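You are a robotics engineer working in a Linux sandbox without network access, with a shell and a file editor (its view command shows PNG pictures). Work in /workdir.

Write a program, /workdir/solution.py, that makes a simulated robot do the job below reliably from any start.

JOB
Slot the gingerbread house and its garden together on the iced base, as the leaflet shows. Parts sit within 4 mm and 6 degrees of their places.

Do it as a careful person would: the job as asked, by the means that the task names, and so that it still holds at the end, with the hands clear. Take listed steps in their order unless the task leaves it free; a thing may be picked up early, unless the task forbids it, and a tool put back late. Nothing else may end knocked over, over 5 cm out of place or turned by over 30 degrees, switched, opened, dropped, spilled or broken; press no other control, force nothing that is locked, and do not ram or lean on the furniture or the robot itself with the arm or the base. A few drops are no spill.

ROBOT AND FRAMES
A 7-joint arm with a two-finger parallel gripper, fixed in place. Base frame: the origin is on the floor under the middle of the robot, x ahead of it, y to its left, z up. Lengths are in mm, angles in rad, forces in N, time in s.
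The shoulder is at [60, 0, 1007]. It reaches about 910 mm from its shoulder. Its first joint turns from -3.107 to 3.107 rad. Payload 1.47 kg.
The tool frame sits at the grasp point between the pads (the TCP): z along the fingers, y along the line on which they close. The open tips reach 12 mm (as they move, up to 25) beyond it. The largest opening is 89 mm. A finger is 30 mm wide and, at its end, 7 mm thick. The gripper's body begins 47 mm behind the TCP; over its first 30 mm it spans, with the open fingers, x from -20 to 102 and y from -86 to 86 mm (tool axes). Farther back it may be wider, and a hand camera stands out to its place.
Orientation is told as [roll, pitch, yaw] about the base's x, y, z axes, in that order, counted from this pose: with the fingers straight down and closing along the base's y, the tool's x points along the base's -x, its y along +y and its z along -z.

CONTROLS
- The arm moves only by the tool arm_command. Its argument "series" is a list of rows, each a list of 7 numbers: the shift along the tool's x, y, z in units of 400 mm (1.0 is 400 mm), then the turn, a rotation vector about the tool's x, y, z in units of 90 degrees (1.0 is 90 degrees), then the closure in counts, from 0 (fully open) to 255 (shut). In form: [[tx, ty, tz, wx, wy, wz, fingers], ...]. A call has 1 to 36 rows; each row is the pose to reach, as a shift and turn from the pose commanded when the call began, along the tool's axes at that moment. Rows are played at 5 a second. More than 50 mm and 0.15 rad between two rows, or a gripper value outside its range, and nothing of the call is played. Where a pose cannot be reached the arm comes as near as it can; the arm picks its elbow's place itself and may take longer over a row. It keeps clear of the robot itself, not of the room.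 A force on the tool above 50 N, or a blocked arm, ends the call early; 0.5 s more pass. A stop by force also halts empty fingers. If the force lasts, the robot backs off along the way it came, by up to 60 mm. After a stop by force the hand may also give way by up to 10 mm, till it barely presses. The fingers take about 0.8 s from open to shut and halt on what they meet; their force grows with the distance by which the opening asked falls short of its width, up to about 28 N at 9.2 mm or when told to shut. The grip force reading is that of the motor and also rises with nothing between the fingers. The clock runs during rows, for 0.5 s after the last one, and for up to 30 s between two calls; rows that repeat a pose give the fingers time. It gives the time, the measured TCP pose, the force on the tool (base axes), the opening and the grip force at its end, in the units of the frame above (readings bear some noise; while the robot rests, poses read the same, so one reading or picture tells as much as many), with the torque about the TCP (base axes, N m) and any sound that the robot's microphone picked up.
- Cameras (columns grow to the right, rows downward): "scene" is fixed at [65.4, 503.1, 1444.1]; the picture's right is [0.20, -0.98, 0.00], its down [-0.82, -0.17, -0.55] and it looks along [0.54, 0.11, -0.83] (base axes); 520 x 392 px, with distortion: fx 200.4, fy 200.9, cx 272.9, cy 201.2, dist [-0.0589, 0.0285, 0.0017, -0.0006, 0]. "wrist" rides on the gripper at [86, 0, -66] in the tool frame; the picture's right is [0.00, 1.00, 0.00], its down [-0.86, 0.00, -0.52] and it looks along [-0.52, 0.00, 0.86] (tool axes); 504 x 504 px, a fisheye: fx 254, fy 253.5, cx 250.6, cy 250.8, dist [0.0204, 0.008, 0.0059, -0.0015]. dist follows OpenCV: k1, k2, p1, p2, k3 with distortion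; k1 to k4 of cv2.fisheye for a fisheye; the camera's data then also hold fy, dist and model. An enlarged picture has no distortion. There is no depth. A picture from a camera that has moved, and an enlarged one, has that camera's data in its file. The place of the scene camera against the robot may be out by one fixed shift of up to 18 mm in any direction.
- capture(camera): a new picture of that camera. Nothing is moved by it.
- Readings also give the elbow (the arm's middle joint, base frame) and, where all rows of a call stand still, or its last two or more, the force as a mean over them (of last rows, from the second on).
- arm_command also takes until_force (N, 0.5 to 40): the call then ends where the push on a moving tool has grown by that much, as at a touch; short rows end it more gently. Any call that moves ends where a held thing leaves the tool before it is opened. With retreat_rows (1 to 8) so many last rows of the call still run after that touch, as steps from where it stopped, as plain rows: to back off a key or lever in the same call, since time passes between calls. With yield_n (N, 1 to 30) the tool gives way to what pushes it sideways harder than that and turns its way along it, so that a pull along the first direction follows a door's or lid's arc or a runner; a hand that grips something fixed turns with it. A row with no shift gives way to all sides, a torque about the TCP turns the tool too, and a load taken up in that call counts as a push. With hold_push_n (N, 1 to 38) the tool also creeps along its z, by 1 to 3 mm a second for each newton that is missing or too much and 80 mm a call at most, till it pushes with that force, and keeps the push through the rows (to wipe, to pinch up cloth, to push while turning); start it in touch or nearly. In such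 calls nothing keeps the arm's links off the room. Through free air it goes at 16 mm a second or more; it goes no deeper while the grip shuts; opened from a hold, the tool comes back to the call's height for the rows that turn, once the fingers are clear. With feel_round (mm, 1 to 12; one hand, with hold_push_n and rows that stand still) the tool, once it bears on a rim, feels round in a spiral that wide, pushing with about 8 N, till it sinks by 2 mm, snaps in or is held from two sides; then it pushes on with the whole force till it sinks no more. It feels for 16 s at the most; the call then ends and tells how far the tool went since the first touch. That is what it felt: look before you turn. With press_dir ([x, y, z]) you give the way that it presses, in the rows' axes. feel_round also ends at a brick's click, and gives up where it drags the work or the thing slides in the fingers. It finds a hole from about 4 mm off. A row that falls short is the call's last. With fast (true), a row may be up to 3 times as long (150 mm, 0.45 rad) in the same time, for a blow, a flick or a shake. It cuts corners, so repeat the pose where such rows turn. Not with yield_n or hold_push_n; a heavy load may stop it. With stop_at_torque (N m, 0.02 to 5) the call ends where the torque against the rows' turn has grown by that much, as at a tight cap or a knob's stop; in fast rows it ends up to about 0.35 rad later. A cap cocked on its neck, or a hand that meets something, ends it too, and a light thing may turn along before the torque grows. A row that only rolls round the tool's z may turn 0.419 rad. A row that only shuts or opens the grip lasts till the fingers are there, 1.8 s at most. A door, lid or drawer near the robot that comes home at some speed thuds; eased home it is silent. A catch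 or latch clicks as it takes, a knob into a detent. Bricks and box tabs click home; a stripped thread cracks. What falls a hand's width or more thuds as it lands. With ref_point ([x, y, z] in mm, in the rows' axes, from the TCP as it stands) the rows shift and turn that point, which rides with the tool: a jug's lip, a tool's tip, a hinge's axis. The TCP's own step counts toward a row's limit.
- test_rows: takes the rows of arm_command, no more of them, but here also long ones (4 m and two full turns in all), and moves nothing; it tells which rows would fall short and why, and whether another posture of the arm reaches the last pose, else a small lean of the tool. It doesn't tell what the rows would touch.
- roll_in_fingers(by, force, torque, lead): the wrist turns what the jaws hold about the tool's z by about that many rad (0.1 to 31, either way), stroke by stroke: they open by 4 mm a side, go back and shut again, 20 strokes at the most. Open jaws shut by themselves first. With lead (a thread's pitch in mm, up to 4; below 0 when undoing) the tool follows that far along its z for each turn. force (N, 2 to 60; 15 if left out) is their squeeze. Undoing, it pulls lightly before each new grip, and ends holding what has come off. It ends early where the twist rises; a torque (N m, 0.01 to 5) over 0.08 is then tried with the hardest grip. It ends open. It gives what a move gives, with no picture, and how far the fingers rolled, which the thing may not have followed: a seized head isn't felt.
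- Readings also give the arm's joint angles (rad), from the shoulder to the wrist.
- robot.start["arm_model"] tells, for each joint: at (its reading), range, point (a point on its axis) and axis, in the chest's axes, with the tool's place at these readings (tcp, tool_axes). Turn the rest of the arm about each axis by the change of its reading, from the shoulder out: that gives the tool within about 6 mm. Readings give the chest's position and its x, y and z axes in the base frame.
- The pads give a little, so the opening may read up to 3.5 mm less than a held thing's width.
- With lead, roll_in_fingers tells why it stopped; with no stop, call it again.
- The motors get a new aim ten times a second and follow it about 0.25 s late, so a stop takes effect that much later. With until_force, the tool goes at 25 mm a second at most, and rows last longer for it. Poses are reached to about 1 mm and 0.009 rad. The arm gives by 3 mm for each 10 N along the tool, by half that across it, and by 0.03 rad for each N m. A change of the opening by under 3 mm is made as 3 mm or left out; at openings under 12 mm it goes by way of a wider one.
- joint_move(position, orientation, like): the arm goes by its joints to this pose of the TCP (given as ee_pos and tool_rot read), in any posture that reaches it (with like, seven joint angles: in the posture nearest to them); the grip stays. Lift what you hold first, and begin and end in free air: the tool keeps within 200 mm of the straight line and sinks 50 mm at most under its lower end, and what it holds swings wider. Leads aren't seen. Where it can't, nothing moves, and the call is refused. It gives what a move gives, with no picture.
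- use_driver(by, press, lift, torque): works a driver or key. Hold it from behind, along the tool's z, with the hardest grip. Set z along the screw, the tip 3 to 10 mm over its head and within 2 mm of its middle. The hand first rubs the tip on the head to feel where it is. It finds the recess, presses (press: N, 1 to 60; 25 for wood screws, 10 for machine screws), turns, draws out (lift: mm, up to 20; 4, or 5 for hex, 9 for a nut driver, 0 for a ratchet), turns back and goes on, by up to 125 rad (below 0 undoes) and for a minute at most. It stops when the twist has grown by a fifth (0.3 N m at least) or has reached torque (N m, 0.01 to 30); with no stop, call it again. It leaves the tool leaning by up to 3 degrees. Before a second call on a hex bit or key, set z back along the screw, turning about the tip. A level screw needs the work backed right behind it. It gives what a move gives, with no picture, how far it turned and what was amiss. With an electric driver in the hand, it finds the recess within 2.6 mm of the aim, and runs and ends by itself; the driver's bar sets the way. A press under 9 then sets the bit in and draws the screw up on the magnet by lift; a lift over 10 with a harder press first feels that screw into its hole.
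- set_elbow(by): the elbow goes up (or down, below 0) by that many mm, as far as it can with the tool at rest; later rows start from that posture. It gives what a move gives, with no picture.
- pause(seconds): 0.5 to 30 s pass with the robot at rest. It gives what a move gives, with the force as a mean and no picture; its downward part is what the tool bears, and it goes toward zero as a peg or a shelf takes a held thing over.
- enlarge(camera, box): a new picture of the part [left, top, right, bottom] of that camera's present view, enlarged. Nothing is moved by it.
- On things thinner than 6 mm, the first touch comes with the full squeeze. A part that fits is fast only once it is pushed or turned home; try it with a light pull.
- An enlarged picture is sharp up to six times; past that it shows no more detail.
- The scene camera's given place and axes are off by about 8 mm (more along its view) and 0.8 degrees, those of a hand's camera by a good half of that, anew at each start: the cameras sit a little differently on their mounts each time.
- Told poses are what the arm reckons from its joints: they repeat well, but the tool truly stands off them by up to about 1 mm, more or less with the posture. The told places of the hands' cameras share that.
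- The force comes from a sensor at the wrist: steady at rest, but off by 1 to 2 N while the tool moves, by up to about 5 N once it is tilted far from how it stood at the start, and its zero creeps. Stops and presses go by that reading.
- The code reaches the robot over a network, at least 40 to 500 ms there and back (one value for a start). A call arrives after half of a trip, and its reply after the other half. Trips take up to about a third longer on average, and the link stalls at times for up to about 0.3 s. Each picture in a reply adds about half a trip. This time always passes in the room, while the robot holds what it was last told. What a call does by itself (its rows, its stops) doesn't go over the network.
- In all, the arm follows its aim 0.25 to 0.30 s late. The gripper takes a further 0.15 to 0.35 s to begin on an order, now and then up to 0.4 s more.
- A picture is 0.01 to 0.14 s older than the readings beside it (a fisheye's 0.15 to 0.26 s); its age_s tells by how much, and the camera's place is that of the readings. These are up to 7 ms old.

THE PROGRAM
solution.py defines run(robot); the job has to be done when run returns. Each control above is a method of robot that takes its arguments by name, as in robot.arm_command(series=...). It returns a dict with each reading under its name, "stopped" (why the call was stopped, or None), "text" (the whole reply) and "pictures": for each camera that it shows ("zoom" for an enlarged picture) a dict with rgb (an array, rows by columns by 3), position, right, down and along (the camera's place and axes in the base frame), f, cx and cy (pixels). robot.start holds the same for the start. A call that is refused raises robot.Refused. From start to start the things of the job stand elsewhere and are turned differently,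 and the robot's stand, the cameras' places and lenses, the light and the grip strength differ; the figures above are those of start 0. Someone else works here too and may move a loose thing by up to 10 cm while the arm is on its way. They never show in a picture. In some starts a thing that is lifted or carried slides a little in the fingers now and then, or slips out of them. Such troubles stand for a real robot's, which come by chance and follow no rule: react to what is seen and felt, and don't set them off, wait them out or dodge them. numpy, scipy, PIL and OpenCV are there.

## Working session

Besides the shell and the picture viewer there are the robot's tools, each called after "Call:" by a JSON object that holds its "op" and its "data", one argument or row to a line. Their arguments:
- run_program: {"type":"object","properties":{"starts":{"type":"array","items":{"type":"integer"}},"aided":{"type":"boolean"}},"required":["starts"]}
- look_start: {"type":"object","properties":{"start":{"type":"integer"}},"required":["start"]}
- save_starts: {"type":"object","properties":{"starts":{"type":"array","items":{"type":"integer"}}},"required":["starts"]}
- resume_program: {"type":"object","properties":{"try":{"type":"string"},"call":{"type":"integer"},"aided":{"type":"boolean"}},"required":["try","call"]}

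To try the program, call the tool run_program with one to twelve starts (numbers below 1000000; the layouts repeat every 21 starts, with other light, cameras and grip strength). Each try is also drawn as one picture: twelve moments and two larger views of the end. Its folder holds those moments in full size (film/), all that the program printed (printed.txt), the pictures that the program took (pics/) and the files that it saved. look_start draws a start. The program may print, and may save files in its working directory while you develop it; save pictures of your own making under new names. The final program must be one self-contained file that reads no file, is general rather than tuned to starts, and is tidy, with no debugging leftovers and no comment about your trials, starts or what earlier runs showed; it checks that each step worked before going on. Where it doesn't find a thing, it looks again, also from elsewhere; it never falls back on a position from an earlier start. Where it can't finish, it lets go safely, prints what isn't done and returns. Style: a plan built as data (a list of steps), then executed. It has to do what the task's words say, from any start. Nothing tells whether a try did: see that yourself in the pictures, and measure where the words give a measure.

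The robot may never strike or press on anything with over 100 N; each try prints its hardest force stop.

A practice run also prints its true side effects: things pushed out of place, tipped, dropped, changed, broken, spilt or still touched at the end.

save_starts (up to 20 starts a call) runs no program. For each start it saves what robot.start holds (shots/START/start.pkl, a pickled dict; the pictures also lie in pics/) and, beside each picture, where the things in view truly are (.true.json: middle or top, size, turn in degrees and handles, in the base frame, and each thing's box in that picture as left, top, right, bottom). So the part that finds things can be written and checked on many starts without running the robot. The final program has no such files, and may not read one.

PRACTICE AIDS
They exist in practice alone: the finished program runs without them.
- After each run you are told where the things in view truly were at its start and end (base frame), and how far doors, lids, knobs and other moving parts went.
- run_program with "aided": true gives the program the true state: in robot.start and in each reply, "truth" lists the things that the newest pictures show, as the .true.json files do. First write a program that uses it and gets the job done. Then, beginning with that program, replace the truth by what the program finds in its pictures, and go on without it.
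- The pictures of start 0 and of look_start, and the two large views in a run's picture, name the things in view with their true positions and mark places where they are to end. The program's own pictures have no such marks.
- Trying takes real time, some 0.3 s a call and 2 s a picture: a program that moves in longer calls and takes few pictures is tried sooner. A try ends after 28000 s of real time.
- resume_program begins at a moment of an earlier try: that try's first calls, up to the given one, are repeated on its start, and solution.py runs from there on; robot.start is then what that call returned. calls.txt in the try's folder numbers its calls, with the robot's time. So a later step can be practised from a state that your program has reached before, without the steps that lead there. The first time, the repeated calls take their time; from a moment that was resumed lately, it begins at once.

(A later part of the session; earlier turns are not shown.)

```bash
cd /workdir; cat src/00_head.py src/10_solids.py src/20_shapes.py
```

```text
"""Builds the gingerbread house and its garden on the iced base, in the leaflet's order.

Every thing is known by its shape. It is found by its colours, and its pose is then measured by
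fitting its outline to the pictures. Lengths are in mm, angles in rad, poses are 4 x 4 matrices.
"""

from collections import namedtuple
from contextlib import suppress
from functools import lru_cache
from itertools import product

import cv2
import numpy as np
from scipy.ndimage import gaussian_filter1d, maximum_filter, uniform_filter1d
from scipy.spatial.transform import Rotation

X, Y, Z = np.eye(3)
DEG = np.pi / 180


# ---------------------------------------------------------------------------------------------
# Poses
# ---------------------------------------------------------------------------------------------

def unit(v):
    v = np.asarray(v, float)
    return v / (np.linalg.norm(v, axis=-1, keepdims=True) + 1e-12)


def pose(rotation=np.eye(3), position=(0, 0, 0)):
    T = np.eye(4)
    T[:3, :3], T[:3, 3] = rotation, position
    return T


def shift(x=0.0, y=0.0, z=0.0):
    return pose(position=(x, y, z))


def turn(axis, angle):
    return pose(Rotation.from_rotvec(np.multiply(axis, angle)).as_matrix())


def spot(x, y, z=0.0, yaw=0.0):
    return shift(x, y, z) @ turn(Z, yaw)


def inverse(T):
    return pose(T[:3, :3].T, -T[:3, :3].T @ T[:3, 3])


def twist(step):
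    """The pose given by a shift and a rotation vector."""
    return pose(Rotation.from_rotvec(step[3:]).as_matrix(), step[:3])


def between(A, B):
    """The shift and the rotation vector from A to B, in A's axes."""
    T = inverse(A) @ B
    return np.r_[T[:3, 3], Rotation.from_matrix(T[:3, :3]).as_rotvec()]


def apart(A, B):
    """The distance and the angle between two poses."""
    step = between(A, B)
    return np.linalg.norm(step[:3]), np.linalg.norm(step[3:])


def carry(T, points):
    return np.asarray(points, float) @ T[:3, :3].T + T[:3, 3]


def bearing(v):
    return np.arctan2(v[1], v[0])


def wrap(angle):
    return (angle + np.pi) % (2 * np.pi) - np.pi


def ramp(value, low, high):
    return np.clip((value - low) / (high - low), 0, 1)


class Frame:
    """A pose that rides on another one."""

    def __init__(self, local, parent=None):
        self.local, self.parent = local, parent

    @property
    def pose(self):
        return self.local if self.parent is None else self.parent.pose @ self.local

    @property
    def position(self):
        return self.pose[:3, 3]

    def put(self, T, parent=None):
        self.local, self.parent = (T if parent is None else inverse(parent.pose) @ T), parent

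    def rides_on(self, frame):
        return self is frame or (self.parent is not None and self.parent.rides_on(frame))


class Body(Frame):
    """A thing of known shape."""

    def __init__(self, name, shape, local, parent=None):
        super().__init__(local, parent)
        self.name, self.shape = name, shape


# ---------------------------------------------------------------------------------------------
# Solids
# ---------------------------------------------------------------------------------------------

Edges = namedtuple("Edges", "points tangents left right colours")


class Region:
    """The signed distance to a flat outline with holes."""

    def __init__(self, outline, holes=()):
        outline = np.array(outline, float)
        self.cell = max(0.2, np.ptp(outline, axis=0).max() / 700)
        self.low, self.high = outline.min(0) - 20, outline.max(0) + 20
        mask = np.zeros(np.ceil((self.high - self.low) / self.cell).astype(int)[::-1] + 1, np.uint8)
        for fill, loop in [(1, outline)] + [(0, hole) for hole in holes]:
            corners = np.round((np.array(loop) - self.low) / self.cell * 16).astype(np.int32)
            cv2.fillPoly(mask, [corners], fill, shift=4)
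        outside, inside = (cv2.distanceTransform(m, cv2.DIST_L2, 0) for m in (1 - mask, mask))
        self.field = (outside - inside) * self.cell

    def distance(self, u, v):
        near_u, near_v = np.clip(u, self.low[0], self.high[0]), np.clip(v, self.low[1], self.high[1])
        column = ((near_u - self.low[0]) / self.cell + 0.5).astype(int)
        row = ((near_v - self.low[1]) / self.cell + 0.5).astype(int)
        return self.field[row, column] + np.hypot(u - near_u, v - near_v)


def loft_edges(rings, colours, spacing, caps=None):
    """Points along the edges of the skin over a stack of rings, with the normals on both sides."""
    onward = np.roll(rings, -1, 1)
    faces = unit(np.cross(onward[:-1] - rings[1:], onward[1:] - rings[:-1]))
    if caps is None:
        caps = unit([-np.cross(rings[0], onward[0]).sum(0), np.cross(rings[-1], onward[-1]).sum(0)])
    bands = np.concatenate([np.broadcast_to(caps[0], faces[:1].shape), faces,
                            np.broadcast_to(caps[1], faces[:1].shape)])
    colours = np.broadcast_to(colours, len(rings))[:, None].repeat(rings.shape[1], 1)
    around, along = (rings, onward, bands[:-1], bands[1:]), (rings[:-1], rings[1:], np.roll(faces, 1, 1), faces)
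    start, end, left, right = (np.r_[a.reshape(-1, 3), b.reshape(-1, 3)] for a, b in zip(around, along))
    colours = np.r_[colours.ravel(), colours[:-1].ravel()]
    counts = np.ceil(np.linalg.norm(end - start, axis=1) / spacing).astype(int)
    edge = np.repeat(np.arange(len(counts)), counts)
    share = (np.arange(len(edge)) - (np.cumsum(counts) - counts)[edge] + 0.5) / counts[edge]
    points = start[edge] + share[:, None] * (end - start)[edge]
    return Edges(points, unit(end - start)[edge], left[edge], right[edge], colours[edge])


def joined(edge_sets):
    return Edges(*(np.concatenate(field) for field in zip(*edge_sets)))


def counterclockwise(loop):
    loop = np.array(loop, float)
    onward = np.roll(loop, -1, 0)
    return loop if (loop[:, 0] * onward[:, 1] - loop[:, 1] * onward[:, 0]).sum() > 0 else loop[::-1]


class Solid:
    """A piece of a shape: its edges, and the signed distance to it."""

    def __init__(self, colour, edges, field, frame, low, high):
        self.colour, self.field, self.frame, self.back = colour, field, frame, inverse(frame)
        self.low, self.high = np.array(low, float), np.array(high, float)
        self.corners = carry(frame, list(product(*zip(low, high))))
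        self.edges = Edges(carry(frame, edges.points), *(v @ frame[:3, :3].T for v in edges[1:4]), edges.colours)

    def distance(self, points, cap):
        points = carry(self.back, points)
        near = ((points > self.low - cap) & (points < self.high + cap)).all(-1)
        distance = np.full(near.shape, float(cap))
        distance[near] = np.minimum(self.field(points[near]), cap)
        return distance

    def hit(self, origin, rays, margin):
        """How far each ray goes till it comes within the margin of the solid."""
        origin, rays = carry(self.back, origin), rays @ self.frame[:3, :3] + 1e-9
        a, b = (self.low - margin - origin) / rays, (self.high + margin - origin) / rays
        enter, leave = np.maximum(np.minimum(a, b).max(1), 0), np.maximum(a, b).min(1)
        depth, through = np.full(len(rays), np.inf), np.flatnonzero(leave > enter)
        if len(through):
            steps = np.linspace(enter[through], leave[through], 40, axis=1)
            inside = self.field(origin + steps[..., None] * rays[through, None]) < margin
            depth[through] = np.where(inside, steps, np.inf).min(1)
        return depth


def prism(colour, outline, bottom, top, holes=(), frame=np.eye(4), spacing=1.5, rims_only=False):
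    """An outline drawn out along z. With rims_only it is known by the rims of its top face alone."""
    region = Region(outline, holes)

    def field(p):
        across, along = region.distance(p[..., 0], p[..., 1]), np.maximum(bottom - p[..., 2], p[..., 2] - top)
        return np.hypot(np.maximum(across, 0), np.maximum(along, 0)) + np.minimum(np.maximum(across, along), 0)

    loops = [counterclockwise(outline)] + [counterclockwise(hole)[::-1] for hole in holes]
    rings = [np.array([np.c_[loop, np.full(len(loop), z)] for z in (bottom, top)]) for loop in loops]
    edges = joined(loft_edges(ring, colour, spacing, (-Z, Z)) for ring in rings)
    if rims_only:
        edges = Edges(*(column[edges.right[:, 2] > 0.9] for column in edges))
        edges = edges._replace(left=0.01 * edges.left - Z)
    return Solid(colour, edges, field, frame, [*loops[0].min(0), bottom], [*loops[0].max(0), top])


def lathe(colour, profile, frame=np.eye(4), sides=24, spacing=2.0):
    """The solid swept by a profile of (radius, height), listed from the bottom up."""
    region = Region(mirrored(profile))
    rings = np.array([np.c_[circle(r, count=sides), np.full(sides, z)] for r, z in profile])
    return Solid(colour, loft_edges(rings, colour, spacing),
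                 lambda p: region.distance(np.hypot(p[..., 0], p[..., 1]), p[..., 2]),
                 frame, rings.min((0, 1)), rings.max((0, 1)))


def circle(radius, x=0.0, y=0.0, count=24, first=0.0, last=None):
    angles = np.linspace(0, 2 * np.pi, count, endpoint=False) if last is None else np.linspace(first, last, count)
    return np.c_[x + radius * np.cos(angles), y + radius * np.sin(angles)]


def rectangle(length, width, x=0.0, y=0.0, corner=0.0):
    return np.concatenate([
        circle(corner, x + sx * (length / 2 - corner), y + sy * (width / 2 - corner),
               5 if corner else 1, k * np.pi / 2, (k + 1) * np.pi / 2)
        for k, (sx, sy) in enumerate([(1, 1), (-1, 1), (-1, -1), (1, -1)])])


def mirrored(half):
    """The whole outline from its right half, listed from the bottom up."""
    half = np.array(half, float)
    return np.r_[half, half[half[:, 0] > 0][::-1] * (-1, 1)]


class Shape:
    """A union of solids. The more gloss, the more its edges count even where their colour is off."""

    def __init__(self, *solids, gloss=0.0):
        self.solids, self.gloss = solids, gloss
        self.low = np.min([solid.corners.min(0) for solid in solids], 0)
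        self.high = np.max([solid.corners.max(0) for solid in solids], 0)
        self.centre, self.radius = (self.low + self.high) / 2, np.linalg.norm(self.high - self.low) / 2
        edges = joined(solid.edges for solid in solids)
        on_skin = np.abs(self.distance(edges.points)) < 0.7
        self.edges = Edges(*(field[on_skin] for field in edges))
        _, sparse = np.unique(np.round(self.edges.points / 3), axis=0, return_index=True)
        self.points = self.edges.points[sparse]

    def distance(self, points, cap=3.0):
        """The signed distance of the points, told up to the cap."""
        near = ((points > self.low - cap) & (points < self.high + cap)).all(-1)
        distance = np.full(near.shape, float(cap))
        if near.any():
            distance[near] = np.min([solid.distance(points[near], cap) for solid in self.solids], 0)
        return distance


def carry_many(poses, points):
    return points @ poses[:, :3, :3].transpose(0, 2, 1) + poses[:, None, :3, 3]


def clearance(shape, poses, bodies, cap):
    """The least distance from the bodies of a shape at each of the poses, told up to the cap."""
    poses = np.reshape(poses, (-1, 4, 4))
    least = np.full(len(poses), float(cap))
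    for body in bodies:
        there = inverse(body.pose) @ poses
        back = np.linalg.inv(there)
        near = least > -1
        for one, other, placed in ((shape, body.shape, there), (body.shape, shape, back)):
            corners = carry_many(placed, np.array(list(product(*zip(one.low, one.high)))))
            near &= ((corners.min(1) < other.high + cap) & (corners.max(1) > other.low - cap)).all(1)
        for one, other, placed in ((shape, body.shape, there), (body.shape, shape, back)):
            if near.any():
                least[near] = np.minimum(least[near], other.distance(carry_many(placed[near], one.points), cap).min(1))
    return least


# ---------------------------------------------------------------------------------------------
# The kit, and the hand
# ---------------------------------------------------------------------------------------------

BROWN, CHOCOLATE, DARK_GREEN, LIGHT_GREEN, RED, WHITE, MINT, ORANGE, INK, PLAIN = range(10)
BLACK = CHOCOLATE

THICK = 6.0
PLAY = 1.2
BOARD = 20.0
DEPTH = 8.0
STOCK_DEPTH = 11.0
SLOPE = np.arctan(0.8)
UPRIGHT = turn(X, np.pi / 2)
SIDEWAYS = pose(np.c_[Y, Z, X])


def plate(colour, half):
    """A flat part that stands on the origin, along x."""
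    return Shape(prism(colour, mirrored(half), -THICK / 2, THICK / 2, frame=UPRIGHT))


def slot(length, x, y):
    return rectangle(length + 1.6, THICK + PLAY, x, y)


def slot_across(length, x, y):
    return rectangle(THICK + PLAY, length + 1.6, x, y)


def iced_base():
    holes = [slot(30, 0, -12), circle(12.25, -112, 70), slot(120, 0, 0), slot(120, 0, 80)]
    for side in (-1, 1):
        holes += [slot_across(112, 45 * side, 40), slot(70, 78 * side, -94), circle(4.5, 34 * side, -58),
                  slot(30, 102 * side, -35), slot_across(30, 102 * side, -35)]
    return Shape(prism(WHITE, rectangle(268, 218, corner=15), -DEPTH, 0, holes, spacing=2, rims_only=True),
                 prism(PLAIN, rectangle(280, 230), -BOARD, -DEPTH, spacing=5),
                 *(prism(BROWN, circle(8, 0, -32 - 21 * k), 0, 0.8) for k in range(4)))


def candy_cane():
    path = np.r_[np.linspace((0, 0), (0, 53), 14), circle(9, 9, 53, 8, np.pi, 0)[1:], [(18, 49)]]
    stripes = []
    for k, (start, end) in enumerate(zip(path, path[1:])):
        frame = shift(start[0], 0, start[1]) @ turn(Y, np.arctan2(*(end - start)))
        stripes.append(lathe(RED if k % 2 else WHITE, [(4, 0), (4, np.linalg.norm(end - start))], frame, 16, 1.1))
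    return Shape(*stripes)


def sugar_snowman():
    return Shape(
        lathe(WHITE, [(11.5, 0), (11.5, 10), (14, 12.5), (15, 16.5), (14.2, 21.5), (12, 26), (9.5, 29)]),
        lathe(RED, [(10.2, 29), (10.8, 30.5), (10.2, 32)]),
        lathe(WHITE, [(9, 32), (10.6, 35), (11, 38), (10.4, 41.5), (8.5, 45)]),
        lathe(CHOCOLATE, [(11.7, 45), (11.7, 47)]),
        lathe(CHOCOLATE, [(7, 47), (7, 57)]),
        lathe(ORANGE, [(1.3, 10), (1.3, 15)], shift(z=38) @ UPRIGHT, 12, 0.7), gloss=0.7)


TREE = [(15, 0), (15, 12), (27, 12), (16.7, 31), (22.7, 31), (12.3, 49), (17.4, 49)]
WALL = plate(BROWN, [(56, 0), (56, 62), (45, 62), (43.6, 59), (43.6, 31), (36.4, 31), (36.4, 59), (35, 62)])
GABLE = plate(BROWN, [(40, 0), (41.4, 3), (41.4, 32), (48.6, 32), (48.6, 3), (50, 0), (60, 0), (60, 60), (41, 75.2),
                      (45, 80.2), (45.3, 83.2), (37.2, 89.7), (34.2, 88.8), (30.1, 83.9), (0, 108)])
DOOR = plate(CHOCOLATE, np.r_[[(15, 0)], circle(15, 0, 34, 5, 0, np.pi / 2).round(6)])
FENCE = plate(BROWN, [(35, 0), (35, 29.6), (28, 36.4), (21, 29.5), (14, 36.4), (7, 29.5), (0, 36.4)])
DARK_TREE = plate(DARK_GREEN, TREE + [(6.7, 66), (5, 66), (3.6, 63), (3.6, 33)])
LIGHT_TREE = plate(LIGHT_GREEN, [(3.6, 34.6), (3.6, 3), (5, 0)] + TREE + [(0, 76)])
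ROOF = Shape(prism(BROWN, rectangle(90, 124), 0, THICK, [rectangle(16, 8, 0, y) for y in (-40, 40)]),
             lathe(RED, [(9, 6), (9, 16), (7.5, 20.5), (4.5, 23), (0.5, 24)]))
CHIMNEY = Shape(prism(BROWN, mirrored([(0, 12), (14.6, 0.3), (15, 1), (15, 38)]), -13, 13, frame=UPRIGHT),
                prism(WHITE, rectangle(31.6, 27.6, corner=1.5), 38, 40.5))
CANE = candy_cane()
SNOWMAN = sugar_snowman()
BASE = iced_base()
RACK = Shape(prism(WHITE, rectangle(272, 300, 0, -115, 12), -BOARD, 0, spacing=3, rims_only=True))
TRAY = Shape(prism(MINT, rectangle(271, 300, 0, -68, 12), -BOARD, 0, spacing=3, rims_only=True))
LEANING = turn(X, 60 * DEG)
LEAFLET = Shape(prism(PLAIN, rectangle(430, 305, 0, 150), -4, 4, frame=LEANING, spacing=4),
                prism(PLAIN, rectangle(430, 150, 0, 75), 0, 3, spacing=8))
TABLE = Shape(prism(PLAIN, rectangle(3000, 3000), -40, 0, spacing=3000))


def fingertip(opening):
    return np.interp(opening, [22, 47, 70, 89], [25, 23.5, 19, 12])


@lru_cache(maxsize=None)
def hand(opening):
    """The gripper, the hand camera and the wrist, in the tool frame."""
    pad, tip = opening / 2, fingertip(opening)
    knuckle = np.interp(opening, [0, 22, 47, 89], [53, 62, 73, 86])
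    solids = [prism(BLACK, mirrored([(22, -45), (26, -52), (38, -110), (38, -165)]), -54, 54, frame=UPRIGHT, spacing=3),
              prism(BLACK, rectangle(24, 30, -47), -125, -82, spacing=3),
              lathe(BLACK, [(46, -300), (46, -165)], spacing=6)]
    for side in (-1, 1):
        links = [(pad + 1, tip - 40), (pad + 16, tip - 38), (pad + 22, tip - 44), (knuckle - 6, tip - 62),
                 (knuckle, tip - 68), (knuckle, tip - 80), (pad + 1, tip - 80)]
        solids += [prism(BLACK, rectangle(30, 7, 0, side * (pad + 3.5)), tip - 40, tip, spacing=3),
                   prism(BLACK, rectangle(20, 7, 0, side * (pad + 10.5)), tip - 45, tip - 8, spacing=3),
                   prism(BLACK, np.multiply(links, (side, 1)), -18, 18, frame=SIDEWAYS, spacing=3)]
    camera = prism(BLACK, [(30, -135), (30, -100), (74, -66), (100, -62), (111, -75), (111, -110)], -18, 18,
                   frame=UPRIGHT, spacing=3)
    return Shape(*solids), Shape(*solids, camera)
```

```bash
cd /workdir; cat src/30_views.py src/40_fit.py src/45_search.py
```

```text
# ---------------------------------------------------------------------------------------------
# Pictures
# ---------------------------------------------------------------------------------------------

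def likeness(colour, pixels):
    """How much white-balanced pixels, with white near 1, look like one of the kit's colours."""
    top, bottom = pixels.max(-1), pixels.min(-1)
    red, green, blue = np.moveaxis(pixels, -1, 0)
    hue = np.arctan2(np.sqrt(3) * (green - blue), 2 * red - green - blue) / DEG
    strength = (top - bottom) / (top + 0.05)

    def tinted(low, high, least, soft=5):
        return ramp(hue, low - soft, low) * ramp(-hue, -high - soft, -high) * ramp(strength, 0.6 * least, least)

    if colour == BROWN:
        return tinted(13, 36, 0.33)
    if colour == ORANGE:
        return tinted(20, 45, 0.5)
    if colour == RED:
        return tinted(-14, 6, 0.4)
    if colour == LIGHT_GREEN:
        return tinted(72, 108, 0.35, 8)
    if colour == DARK_GREEN:
        return tinted(120, 160, 0.45, 8)
    if colour == MINT:
        return tinted(115, 165, 0.13, 12) * ramp(-strength, -0.55, -0.42) * ramp(top, 0.2, 0.35)
    if colour == CHOCOLATE:
        return ramp(-top, -0.5, -0.35)
    return ramp(-strength, -0.2, -0.1) * ramp(top, 0.35, 0.55)


class Camera(Frame):
    """Where a camera sits, and the gains that take out its colour cast."""

    def __init__(self, local):
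        super().__init__(local)
        self.gains = np.ones(3)


def told_pose(picture):
    axes = np.c_[picture["right"], picture["down"], picture["along"]]
    return pose(Rotation.from_matrix(axes).as_matrix(), picture["position"])


class View:
    """A picture, with the camera that took it, what carried that camera, and the hand as it was."""

    def __init__(self, picture, camera, carrier, hand_body):
        self.picture, self.camera, self.carrier, self.hand = picture, camera, carrier, hand_body
        self.height, self.width = picture["rgb"].shape[:2]
        self.focus = np.array([picture["f"], picture.get("fy", picture["f"])])
        self.middle = np.array([picture["cx"], picture["cy"]])
        self.balance()

    def balance(self):
        pixels = self.picture["rgb"] * self.camera.gains
        self.pixels = (pixels / max(np.percentile(pixels.min(-1), 85), 110)).astype(np.float32)

    @property
    def pose(self):
        return self.carrier.pose @ self.camera.local

    def project(self, points):
        x, y, z = np.moveaxis(carry(inverse(self.pose), points), -1, 0)
        model, k = self.picture.get("model"), self.picture.get("dist")
        if model == "fisheye":
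            radius = np.hypot(x, y) + 1e-9
            angle = np.arctan2(radius, z)
            bent = angle * np.polyval([k[3], k[2], k[1], k[0], 1], np.minimum(angle, 1.5) ** 2) / radius
            a, b = x * bent, y * bent
        else:
            a, b = x / np.maximum(z, 1e-3), y / np.maximum(z, 1e-3)
        if model == "radial":
            square = np.minimum(a * a + b * b, 9)
            bent = np.maximum(np.polyval([k[4], k[1], k[0], 1], square), 0.8)
            a, b = (a * bent + 2 * k[2] * a * b + k[3] * (square + 2 * a * a),
                    b * bent + 2 * k[3] * a * b + k[2] * (square + 2 * b * b))
        return np.stack([a, b], -1) * self.focus + self.middle

    def shows(self, places, border=2.0):
        inside = ((places > border) & (places < np.array([self.width, self.height]) - 1 - border)).all(-1)
        if self.picture.get("model") == "fisheye":
            inside &= np.linalg.norm(places - self.middle, axis=-1) < 275
        return inside

    def sample(self, places, image=None):
        places = np.clip(places, -10, 1000).astype(np.float32)
        return cv2.remap(self.pixels if image is None else image, places[..., 0], places[..., 1],
                         cv2.INTER_LINEAR, borderMode=cv2.BORDER_REPLICATE)

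    def cover(self, bodies, margin=0.0):
        """The pixels that the bodies may cover."""
        mask = np.zeros((self.height, self.width), np.uint8)
        eye = inverse(self.pose)
        for body in bodies:
            for solid in body.shape.solids:
                points = carry(body.pose, solid.edges.points)
                seen = carry(eye, points)
                points = points[unit(seen)[:, 2] > 0.15]
                if len(points) > 2:
                    hull = cv2.convexHull(np.clip(self.project(points), -5000, 5000).astype(np.int32))
                    width = np.clip(2 * margin * self.focus[0] / np.linalg.norm(seen, axis=1).mean(), 1, 80)
                    cv2.fillConvexPoly(mask, hull, 1)
                    cv2.polylines(mask, [hull], True, 1, int(width))
        return mask

    def trace(self, points, bodies):
        """How far the rays to the points go, and the colour of what they meet."""
        origin = self.pose[:3, 3]
        rays = unit(points - origin)
        depth, colour = np.full(len(rays), np.inf), np.full(len(rays), -1)
        for body in list(bodies) + [self.hand]:
            T = body.pose
            for solid in body.shape.solids:
                hit = solid.hit(carry(inverse(T), origin), rays @ T[:3, :3], 1.5 if body is self.hand else 0)
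                colour[hit < depth] = solid.colour
                depth = np.minimum(depth, hit)
        return depth, colour


# ---------------------------------------------------------------------------------------------
# Measuring poses by fitting outlines to pictures
# ---------------------------------------------------------------------------------------------

def freedom(shifts, degrees):
    """How far a frame may be off, along and about its own axes."""
    return np.r_[np.broadcast_to(shifts, 3), np.broadcast_to(degrees, 3) * DEG] + 1e-6


class Outline:
    """The part of a body's outline that a view should show, and where the picture has it."""

    def __init__(self, view, body, scenery):
        self.view, self.body = view, body
        T, edges, eye = body.pose, body.shape.edges, view.pose[:3, 3]
        rays = unit(edges.points - carry(inverse(T), eye))
        left, right = (edges.left * rays).sum(1), (edges.right * rays).sum(1)
        across = np.cross(edges.tangents, rays)
        keep = (left * right < 0) & (np.linalg.norm(across, axis=1) > 0.25) & (edges.colours != PLAIN)
        keep &= view.shows(view.project(carry(T, edges.points)), 6)
        outward = unit(across * np.sign((across * (edges.left + edges.right)).sum(1))[:, None])[keep]
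        points, colours = edges.points[keep], edges.colours[keep]
        distance = np.linalg.norm(carry(T, points) - eye, axis=1)
        depth, behind = view.trace(carry(T, points + 0.8 * outward), scenery)
        clear = (depth > distance - 1) & ((behind != colours) | (colours == WHITE))
        depth, _ = view.trace(carry(T, points - 0.8 * outward), [b for b in scenery if b is not body])
        clear &= depth > distance - 1
        self.points, self.outward, self.colours = points[clear], outward[clear], colours[clear]
        self.tangents = edges.tangents[keep][clear]
        self.places = self.normals = self.scales = self.weights = None

    def search(self, reach):
        """Looks for each edge point in the picture, up to reach mm to either side."""
        view, T = self.view, self.body.pose
        places = view.project(carry(T, self.points))
        along = unit(view.project(carry(T, self.points + 0.1 * self.tangents)) - places)
        normals = along[:, ::-1] * (1, -1)
        scales = ((view.project(carry(T, self.points + 0.1 * self.outward)) - places) * normals).sum(1) / 0.1
        normals, scales = normals * np.sign(scales)[:, None], np.abs(scales)
        span = np.clip(reach * scales, 1.5, 70)
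        offsets = np.arange(-np.ceil(span.max()) - 6, np.ceil(span.max()) + 6.1, 0.5)
        line = places[:, None] + offsets[:, None] * normals[:, None]
        profile = sum(view.sample(line + k * along[:, None]) for k in (-1, 0, 1)) / 3
        slope = np.linalg.norm(gaussian_filter1d(profile, 1.6, axis=1, order=1), axis=2)
        like = np.zeros(slope.shape)
        for colour in np.unique(self.colours):
            like[self.colours == colour] = likeness(colour, profile[self.colours == colour])
        brightness = profile.min(2)
        inner = np.where((offsets < 0) & (offsets > -span[:, None] - 6), brightness, 0).max(1, keepdims=True)
        like *= np.where(self.colours[:, None] == WHITE, ramp(brightness / (inner + 0.01), 0.65, 0.85), 1)
        like = uniform_filter1d(like, 4, axis=1)
        peak = (slope >= np.roll(slope, 1, 1)) & (slope > np.roll(slope, -1, 1))
        border = np.maximum(np.roll(like, 5, 1) * (1 - np.roll(like, -6, 1)), self.body.shape.gloss)
        score = peak * ramp(slope, 0.008, 0.05) * border
        score *= (np.abs(offsets) <= span[:, None]) * view.shows(line, 3)
        best = np.argmax(score * (1 - 0.6 * (offsets / span[:, None]) ** 2), 1).clip(1, len(offsets) - 2)
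        rows = np.arange(len(best))
        before, at, after = (slope[rows, best + k] for k in (-1, 0, 1))
        found = offsets[best] + 0.25 * np.clip((before - after) / (before - 2 * at + after - 1e-9), -1, 1)
        self.places, self.normals, self.scales = places + found[:, None] * normals, normals, scales + 1e-6
        self.weights = ramp(score[rows, best], 0.08, 0.5)

    def misses(self):
        """By how many pixels each edge point misses, and how that changes as the point shifts."""
        points = carry(self.body.pose, self.points)
        places = self.view.project(points + np.r_[np.zeros((1, 3)), 0.01 * np.eye(3)][:, None])
        offsets = ((places - self.places) * self.normals).sum(2)
        return points, offsets[0], (offsets[1:] - offsets[0]).T / 0.01

    def matched(self):
        return self.weights * (np.abs(self.misses()[1]) < 0.6 + 0.45 * self.scales)


class Fit:
    """Moves the free frames till the bodies' outlines lie on the edges in the views.

    An edge has no say in a shift that hardly moves it, such as a shift along a plate seen edge on.
    """

    FAINT = 0.12

    def __init__(self, views, bodies, free, scenery, reach, priors=None):
        self.free = free
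        self.priors = {frame: frame.local for frame in free} | (priors or {})
        self.outlines, self.information = [], None
        reaches = [reach * 0.55 ** k for k in range(8) if reach * 0.55 ** k > 0.8] + [0.7, 0.7]
        for k, reach in enumerate(reaches):
            if k % 2 == 0:
                outlines = [Outline(view, body, scenery) for view in views for body in bodies]
                self.outlines = [outline for outline in outlines if len(outline.points) > 3]
            for outline in self.outlines:
                outline.search(reach)
            for tolerance in (0.6, 0.3, 0.2, 0.15):
                self.improve(reach * tolerance)

    def improve(self, tolerance):
        frames = list(self.free)
        stiffness = np.concatenate([self.free[frame] ** -2 for frame in frames])
        information = np.diag(stiffness)
        pull = stiffness * np.concatenate([between(self.priors[frame], frame.local) for frame in frames])
        for outline in self.outlines:
            points, misses, slopes = outline.misses()
            rates = np.zeros((len(points), len(frames), 6))
            for k, frame in enumerate(frames):
                view = outline.view
                sign = outline.body.rides_on(frame) - (view.carrier.rides_on(frame) or frame is view.camera)
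                if sign:
                    T = view.pose if frame is view.camera else frame.pose
                    own = slopes @ T[:3, :3]
                    own *= np.abs(unit(own)) > self.FAINT
                    rates[:, k] = sign * np.c_[own, np.cross(carry(inverse(T), points), own)]
            rates = rates.reshape(len(points), -1)
            weights = outline.weights / (1 + (misses / (0.3 + tolerance * outline.scales)) ** 2) ** 2
            weights = weights / (0.7 + 0.2 * outline.scales) ** 2
            information += rates.T @ (weights[:, None] * rates)
            pull += rates.T @ (weights * misses)
        for frame, step in zip(frames, np.linalg.solve(information, -pull).reshape(-1, 6)):
            frame.local = frame.local @ twist(step)
        self.information = information

    def support(self, body, view=None):
        """How many of the body's edge points were found in their place, and what share that is."""
        matches = [outline.matched() for outline in self.outlines
                   if outline.body is body and view in (None, outline.view)]
        matches = np.concatenate(matches + [[0]])
        return matches.sum(), matches.mean()

    def finds(self, body):
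        found, share = self.support(body)
        return found >= 15 and share >= 0.4

    def spread(self, frame):
        """How far off the frame may still be."""
        k = 6 * list(self.free).index(frame)
        return np.sqrt(np.diag(np.linalg.inv(self.information))[k:k + 6])


# ---------------------------------------------------------------------------------------------
# Finding things from afar by their colours
# ---------------------------------------------------------------------------------------------

TABLE_HEIGHT = 740.0
CELL = 4.0
MAP = np.stack(np.meshgrid(np.arange(-350, 1150, CELL), np.arange(-900, 1100, CELL), indexing="ij"), -1)


def plane(height):
    return np.concatenate([MAP, np.full(MAP.shape[:2] + (1,), height)], -1)


def marks(colour, weight, points, height=0.0, frame=np.eye(4)):
    """Points of a thing, counted from the table, that should show a colour (or not, by the weight)."""
    points = np.array(points, float)
    if points.shape[1] == 2:
        points = np.c_[points, np.zeros(len(points))]
    return [(colour, weight / len(points), point) for point in carry(shift(z=height) @ frame, points)]


def both_sides(points):
    return list(points) + [(-point[0], *point[1:]) for point in points if point[0]]


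BASE_BLANKS = both_sides([(0, 40), (20, 25), (20, 55), (80, 20), (80, 70), (115, 15), (65, -30), (65, -60),
                          (20, -80), (0, 97), (120, -68)]) + [(112, 70)]
BASE_MARKS = (marks(INK, 1.6, both_sides([(45, y) for y in (-8, 20, 40, 60, 88)] + [(0, 0), (25, 0), (0, 80), (25, 80)]
                                         + [(x, -94) for x in (52, 78, 104)] + [(102, -35), (92, -35), (102, -45)]
                                         + [(0, -32 - 21 * k) for k in range(4)]) + [(-112, 70)], BOARD)
              + marks(INK, -1.6, BASE_BLANKS, BOARD) + marks(WHITE, 0.3, BASE_BLANKS, BOARD))
RACK_MARKS = (marks(BROWN, 0.3, both_sides([(x, y, 60) for x in (40, 66, 92) for y in (0, -60)]), 0)
              + marks(BROWN, 0.15, both_sides([(x, -180, 35) for x in (45, 66, 87)]))
              + marks(DARK_GREEN, 0.3, [(x + dx, -120, 35) for x in (-100, -34) for dx in (-10, 10)])
              + marks(LIGHT_GREEN, 0.3, [(x + dx, -120, 35) for x in (100, 34) for dx in (-10, 10)])
              + marks(WHITE, 0.1, both_sides([(0, -180), (60, -240), (115, -240), (120, -200)]), BOARD))
TRAY_MARKS = (marks(MINT, 0.6, both_sides([(125, y) for y in (70, 0, -80, -150, -205)] + [(0, 70), (0, 0), (60, -205)]),
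                    BOARD)
              + marks(MINT, -0.6, both_sides([(150, y) for y in (60, -70, -200)] + [(90, 98), (90, -234)]), BOARD)
              + marks(MINT, -0.4, both_sides(list(product((30, 98), (-48, 0, 48)))), BOARD)
              + marks(BROWN, 0.4, both_sides(list(product((64,), (-54, -24, 24, 54)))), BOARD + THICK))
LEAFLET_BLANKS = [(-100, 65), (-95, 35), (25, 65), (55, 45), (185, 50), (185, 20), (175, 285), (-165, 248), (190, 240),
                  (125, 235), (-105, 145), (-50, 145), (30, 20)]
LEAFLET_MARKS = (marks(INK, 1.6, [(x, 287) for x in range(-185, 100, 40)]
                       + [(-78, 232), (0, 228), (83, 232), (181, 205), (-152, 145), (-78, 112), (7, 145), (88, 145),
                          (173, 150), (-155, 55), (-30, 68), (-35, 55), (108, 62), (132, 62)], frame=LEANING)
                 + marks(INK, -1.6, LEAFLET_BLANKS, frame=LEANING) + marks(WHITE, 0.3, LEAFLET_BLANKS, frame=LEANING))


def colour_map(view, colour, height, ink_width):
    """How much each cell of a level plane shows a colour, and whether it is in view."""
    places = view.project(plane(height))
    pixels = view.sample(places)
    if colour == INK:
        brightness = pixels.min(-1)
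        paper = cv2.morphologyEx(brightness, cv2.MORPH_CLOSE, np.ones((int(ink_width / CELL),) * 2))
        like = (1 - brightness / (paper + 0.02)) * ramp(paper, 0.35, 0.55)
    else:
        like = likeness(colour, pixels)
    seen = view.shows(places) & (view.sample(places, view.cover([view.hand], 2)) == 0)
    return np.float32([like * seen, seen])


def vote(views, pattern, table, ink_width=24.0, blur=3.0):
    """The spot on the table where a pattern of marks fits the views best, and how well."""
    maps, rim, best = {}, 85, (-np.inf, None)
    for colour, z in {(colour, round(point[2] / 10) * 10) for colour, _, point in pattern}:
        like, seen = sum(colour_map(view, colour, table + z, ink_width) for view in views)
        maps[colour, z] = np.pad(cv2.GaussianBlur(like / np.maximum(seen, 1), None, blur / CELL), rim)
    rows, columns = MAP.shape[:2]
    for yaw in np.arange(0, 360, 3) * DEG:
        score = np.zeros((rows, columns), np.float32)
        cells = np.round(carry(turn(Z, yaw), [point for _, _, point in pattern])[:, :2] / CELL).astype(int) + rim
        for (colour, weight, point), (i, j) in zip(pattern, cells):
            score += np.float32(weight) * maps[colour, round(point[2] / 10) * 10][i:i + rows, j:j + columns]
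        if score.max() > best[0]:
            best = score.max(), spot(*MAP[np.unravel_index(score.argmax(), score.shape)], table, yaw)
    return best


def corners_and_curves(view, hidden, height):
    """How much each cell of a level plane shows edges that run in several directions, and whether it is in view."""
    places = view.project(plane(height))
    seen = cv2.erode(np.uint8(view.shows(places, 8) & (view.sample(places, hidden) == 0)), np.ones((3, 3)))
    slopes = np.array(np.gradient(np.log(view.sample(places) + 0.15), axis=(0, 1)))
    along, across = slopes * (seen / np.maximum(np.sqrt((slopes ** 2).sum((0, 3))) / 0.35, 1))[..., None]
    a, b, c, seen = (cv2.GaussianBlur(np.float32(image), None, 14 / CELL) for image in
                     ((along * along).sum(2), (along * across).sum(2), (across * across).sum(2), seen))
    return np.array([np.sqrt(np.maximum((a + c) / 2 - np.hypot((a - c) / 2, b), 0)), seen])


class Sheet:
    """The part of a view round a point, as seen square on, in which a shape's outline is sought."""

    SPAN, SIZE = 46, 82

    def __init__(self, view, shape, near):
        sight = unit(near - view.pose[:3, 3])
        right = unit(np.cross(sight, view.pose[:3, 1]))
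        self.view, self.shape, self.cell = view, shape, max(shape.radius, 42) / 30
        self.frame = pose(np.c_[right, np.cross(sight, right), sight], near)
        steps = np.arange(-self.SIZE, self.SIZE + 1) * self.cell
        places = view.project(carry(self.frame, np.stack(np.meshgrid(steps, steps, [0], indexing="ij"), -1)[:, :, 0]))
        seen = view.shows(places, 4) & (view.sample(places, view.cover([view.hand], 2)) == 0)
        pixels = view.sample(places, cv2.GaussianBlur(view.pixels, None, 1.5))
        self.colours = {colour: np.float32(likeness(colour, pixels) * seen) for colour in set(shape.edges.colours)}
        slopes = np.array(np.gradient(np.log(pixels + 0.1), axis=(0, 1)))
        strength, self.borders = np.sqrt((slopes ** 2).sum((0, 3))) + 1e-6, []
        for direction in circle(1, count=16)[:8]:
            square = np.linalg.norm(np.tensordot(direction, slopes, 1), axis=2) / strength
            border = np.float32(ramp(strength, 0.03, 0.3) * square ** 6 * seen)
            self.borders.append(border - cv2.blur(border, (9, 9)))

    def scores(self, T):
        """How well the shape, turned as T, matches with its middle at each cell."""
        edges, R = self.shape.edges, self.frame[:3, :3].T @ T[:3, :3]
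        across = np.cross(edges.tangents, R[2])
        rim = np.flatnonzero(((edges.left @ R[2]) * (edges.right @ R[2]) < 0) & (np.linalg.norm(across, axis=1) > 0.25))
        rim = rim[np.linspace(0, len(rim) - 1, 70).astype(int)]
        outward = unit(across[rim] * np.sign((across * (edges.left + edges.right))[rim].sum(1))[:, None])
        rays = (edges.points[rim] + 0.8 * outward)[:, None] - np.arange(3, 50, 4)[:, None] * R[2]
        shown = self.shape.distance(rays, 1).min(1) > 0
        rim, outward = rim[shown], (outward[shown] @ R.T)[:, :2]
        points = ((edges.points[rim] - self.shape.centre) @ R.T)[:, :2] / self.cell + self.SIZE - self.SPAN
        sectors, width = np.round(bearing(outward.T) / np.pi * 8).astype(int) % 8, 2 * self.SPAN + 1
        score = np.zeros((width, width), np.float32)
        for (i, j), (k, m), sector, colour in zip(np.round(points).astype(int), np.round(points - 1.5 * outward).astype(int),
                                                  sectors, edges.colours[rim]):
            score += (0.3 + self.borders[sector][i:i + width, j:j + width]) * (
                0.3 + self.colours[colour][k:k + width, m:m + width])
        return score / (len(rim) + 5)

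    def cells(self, points):
        """The cells at which the points are seen, and whether they lie on the sheet."""
        eye, points = (carry(inverse(self.frame), p) for p in (self.view.pose[:3, 3], points))
        cells = np.round(points[:, :2] * (eye[2] / (eye[2] - points[:, 2:])) / self.cell).astype(int)
        return tuple(cells.clip(-self.SPAN, self.SPAN).T + self.SPAN), (np.abs(cells) <= self.SPAN).all(1)


def likely_poses(views, shape, turns, near, floor, rises, count):
    """The poses of a shape near a point, at some rises over the floor, that best match the views."""
    sheets, found = [Sheet(view, shape, near) for view in views], []
    steps = np.arange(-Sheet.SPAN, Sheet.SPAN + 1) * sheets[0].cell
    grid = np.stack(np.meshgrid(near[0] + steps, near[1] + steps, floor + np.array(rises)), -1).reshape(-1, 3)
    for T in turns:
        middles, score = grid - Z * carry(T, shape.points - shape.centre)[:, 2].min(), 0
        for sheet in sheets:
            cells, inside = sheet.cells(middles)
            score += sheet.scores(T)[cells] * inside
        found.append((score.max(), pose(T[:3, :3], middles[score.argmax()]) @ shift(*-shape.centre)))
    best = []
    for _, T in sorted(found, key=lambda pair: -pair[0]):
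        outline = carry(T, shape.points[::10])
        if all(shape.distance(carry(inverse(other), outline), 10).max() > 0.15 * shape.radius for other in best):
            best.append(T)
            if len(best) == count:
                break
    return best


def grey_gains(pixels):
    """The gains that make the bright, pale ones among these pixels grey."""
    pixels = pixels.reshape(-1, 3).astype(float)
    pale = pixels[(pixels.max(1) < 250) & (np.ptp(pixels, axis=1) < 0.3 * pixels.max(1))]
    if len(pale) < 20:
        return np.ones(3)
    bright = pale[pale.sum(1) >= np.percentile(pale.sum(1), 70)]
    colour = np.median(bright / bright.mean(1, keepdims=True), axis=0)
    return colour.mean() / colour
```

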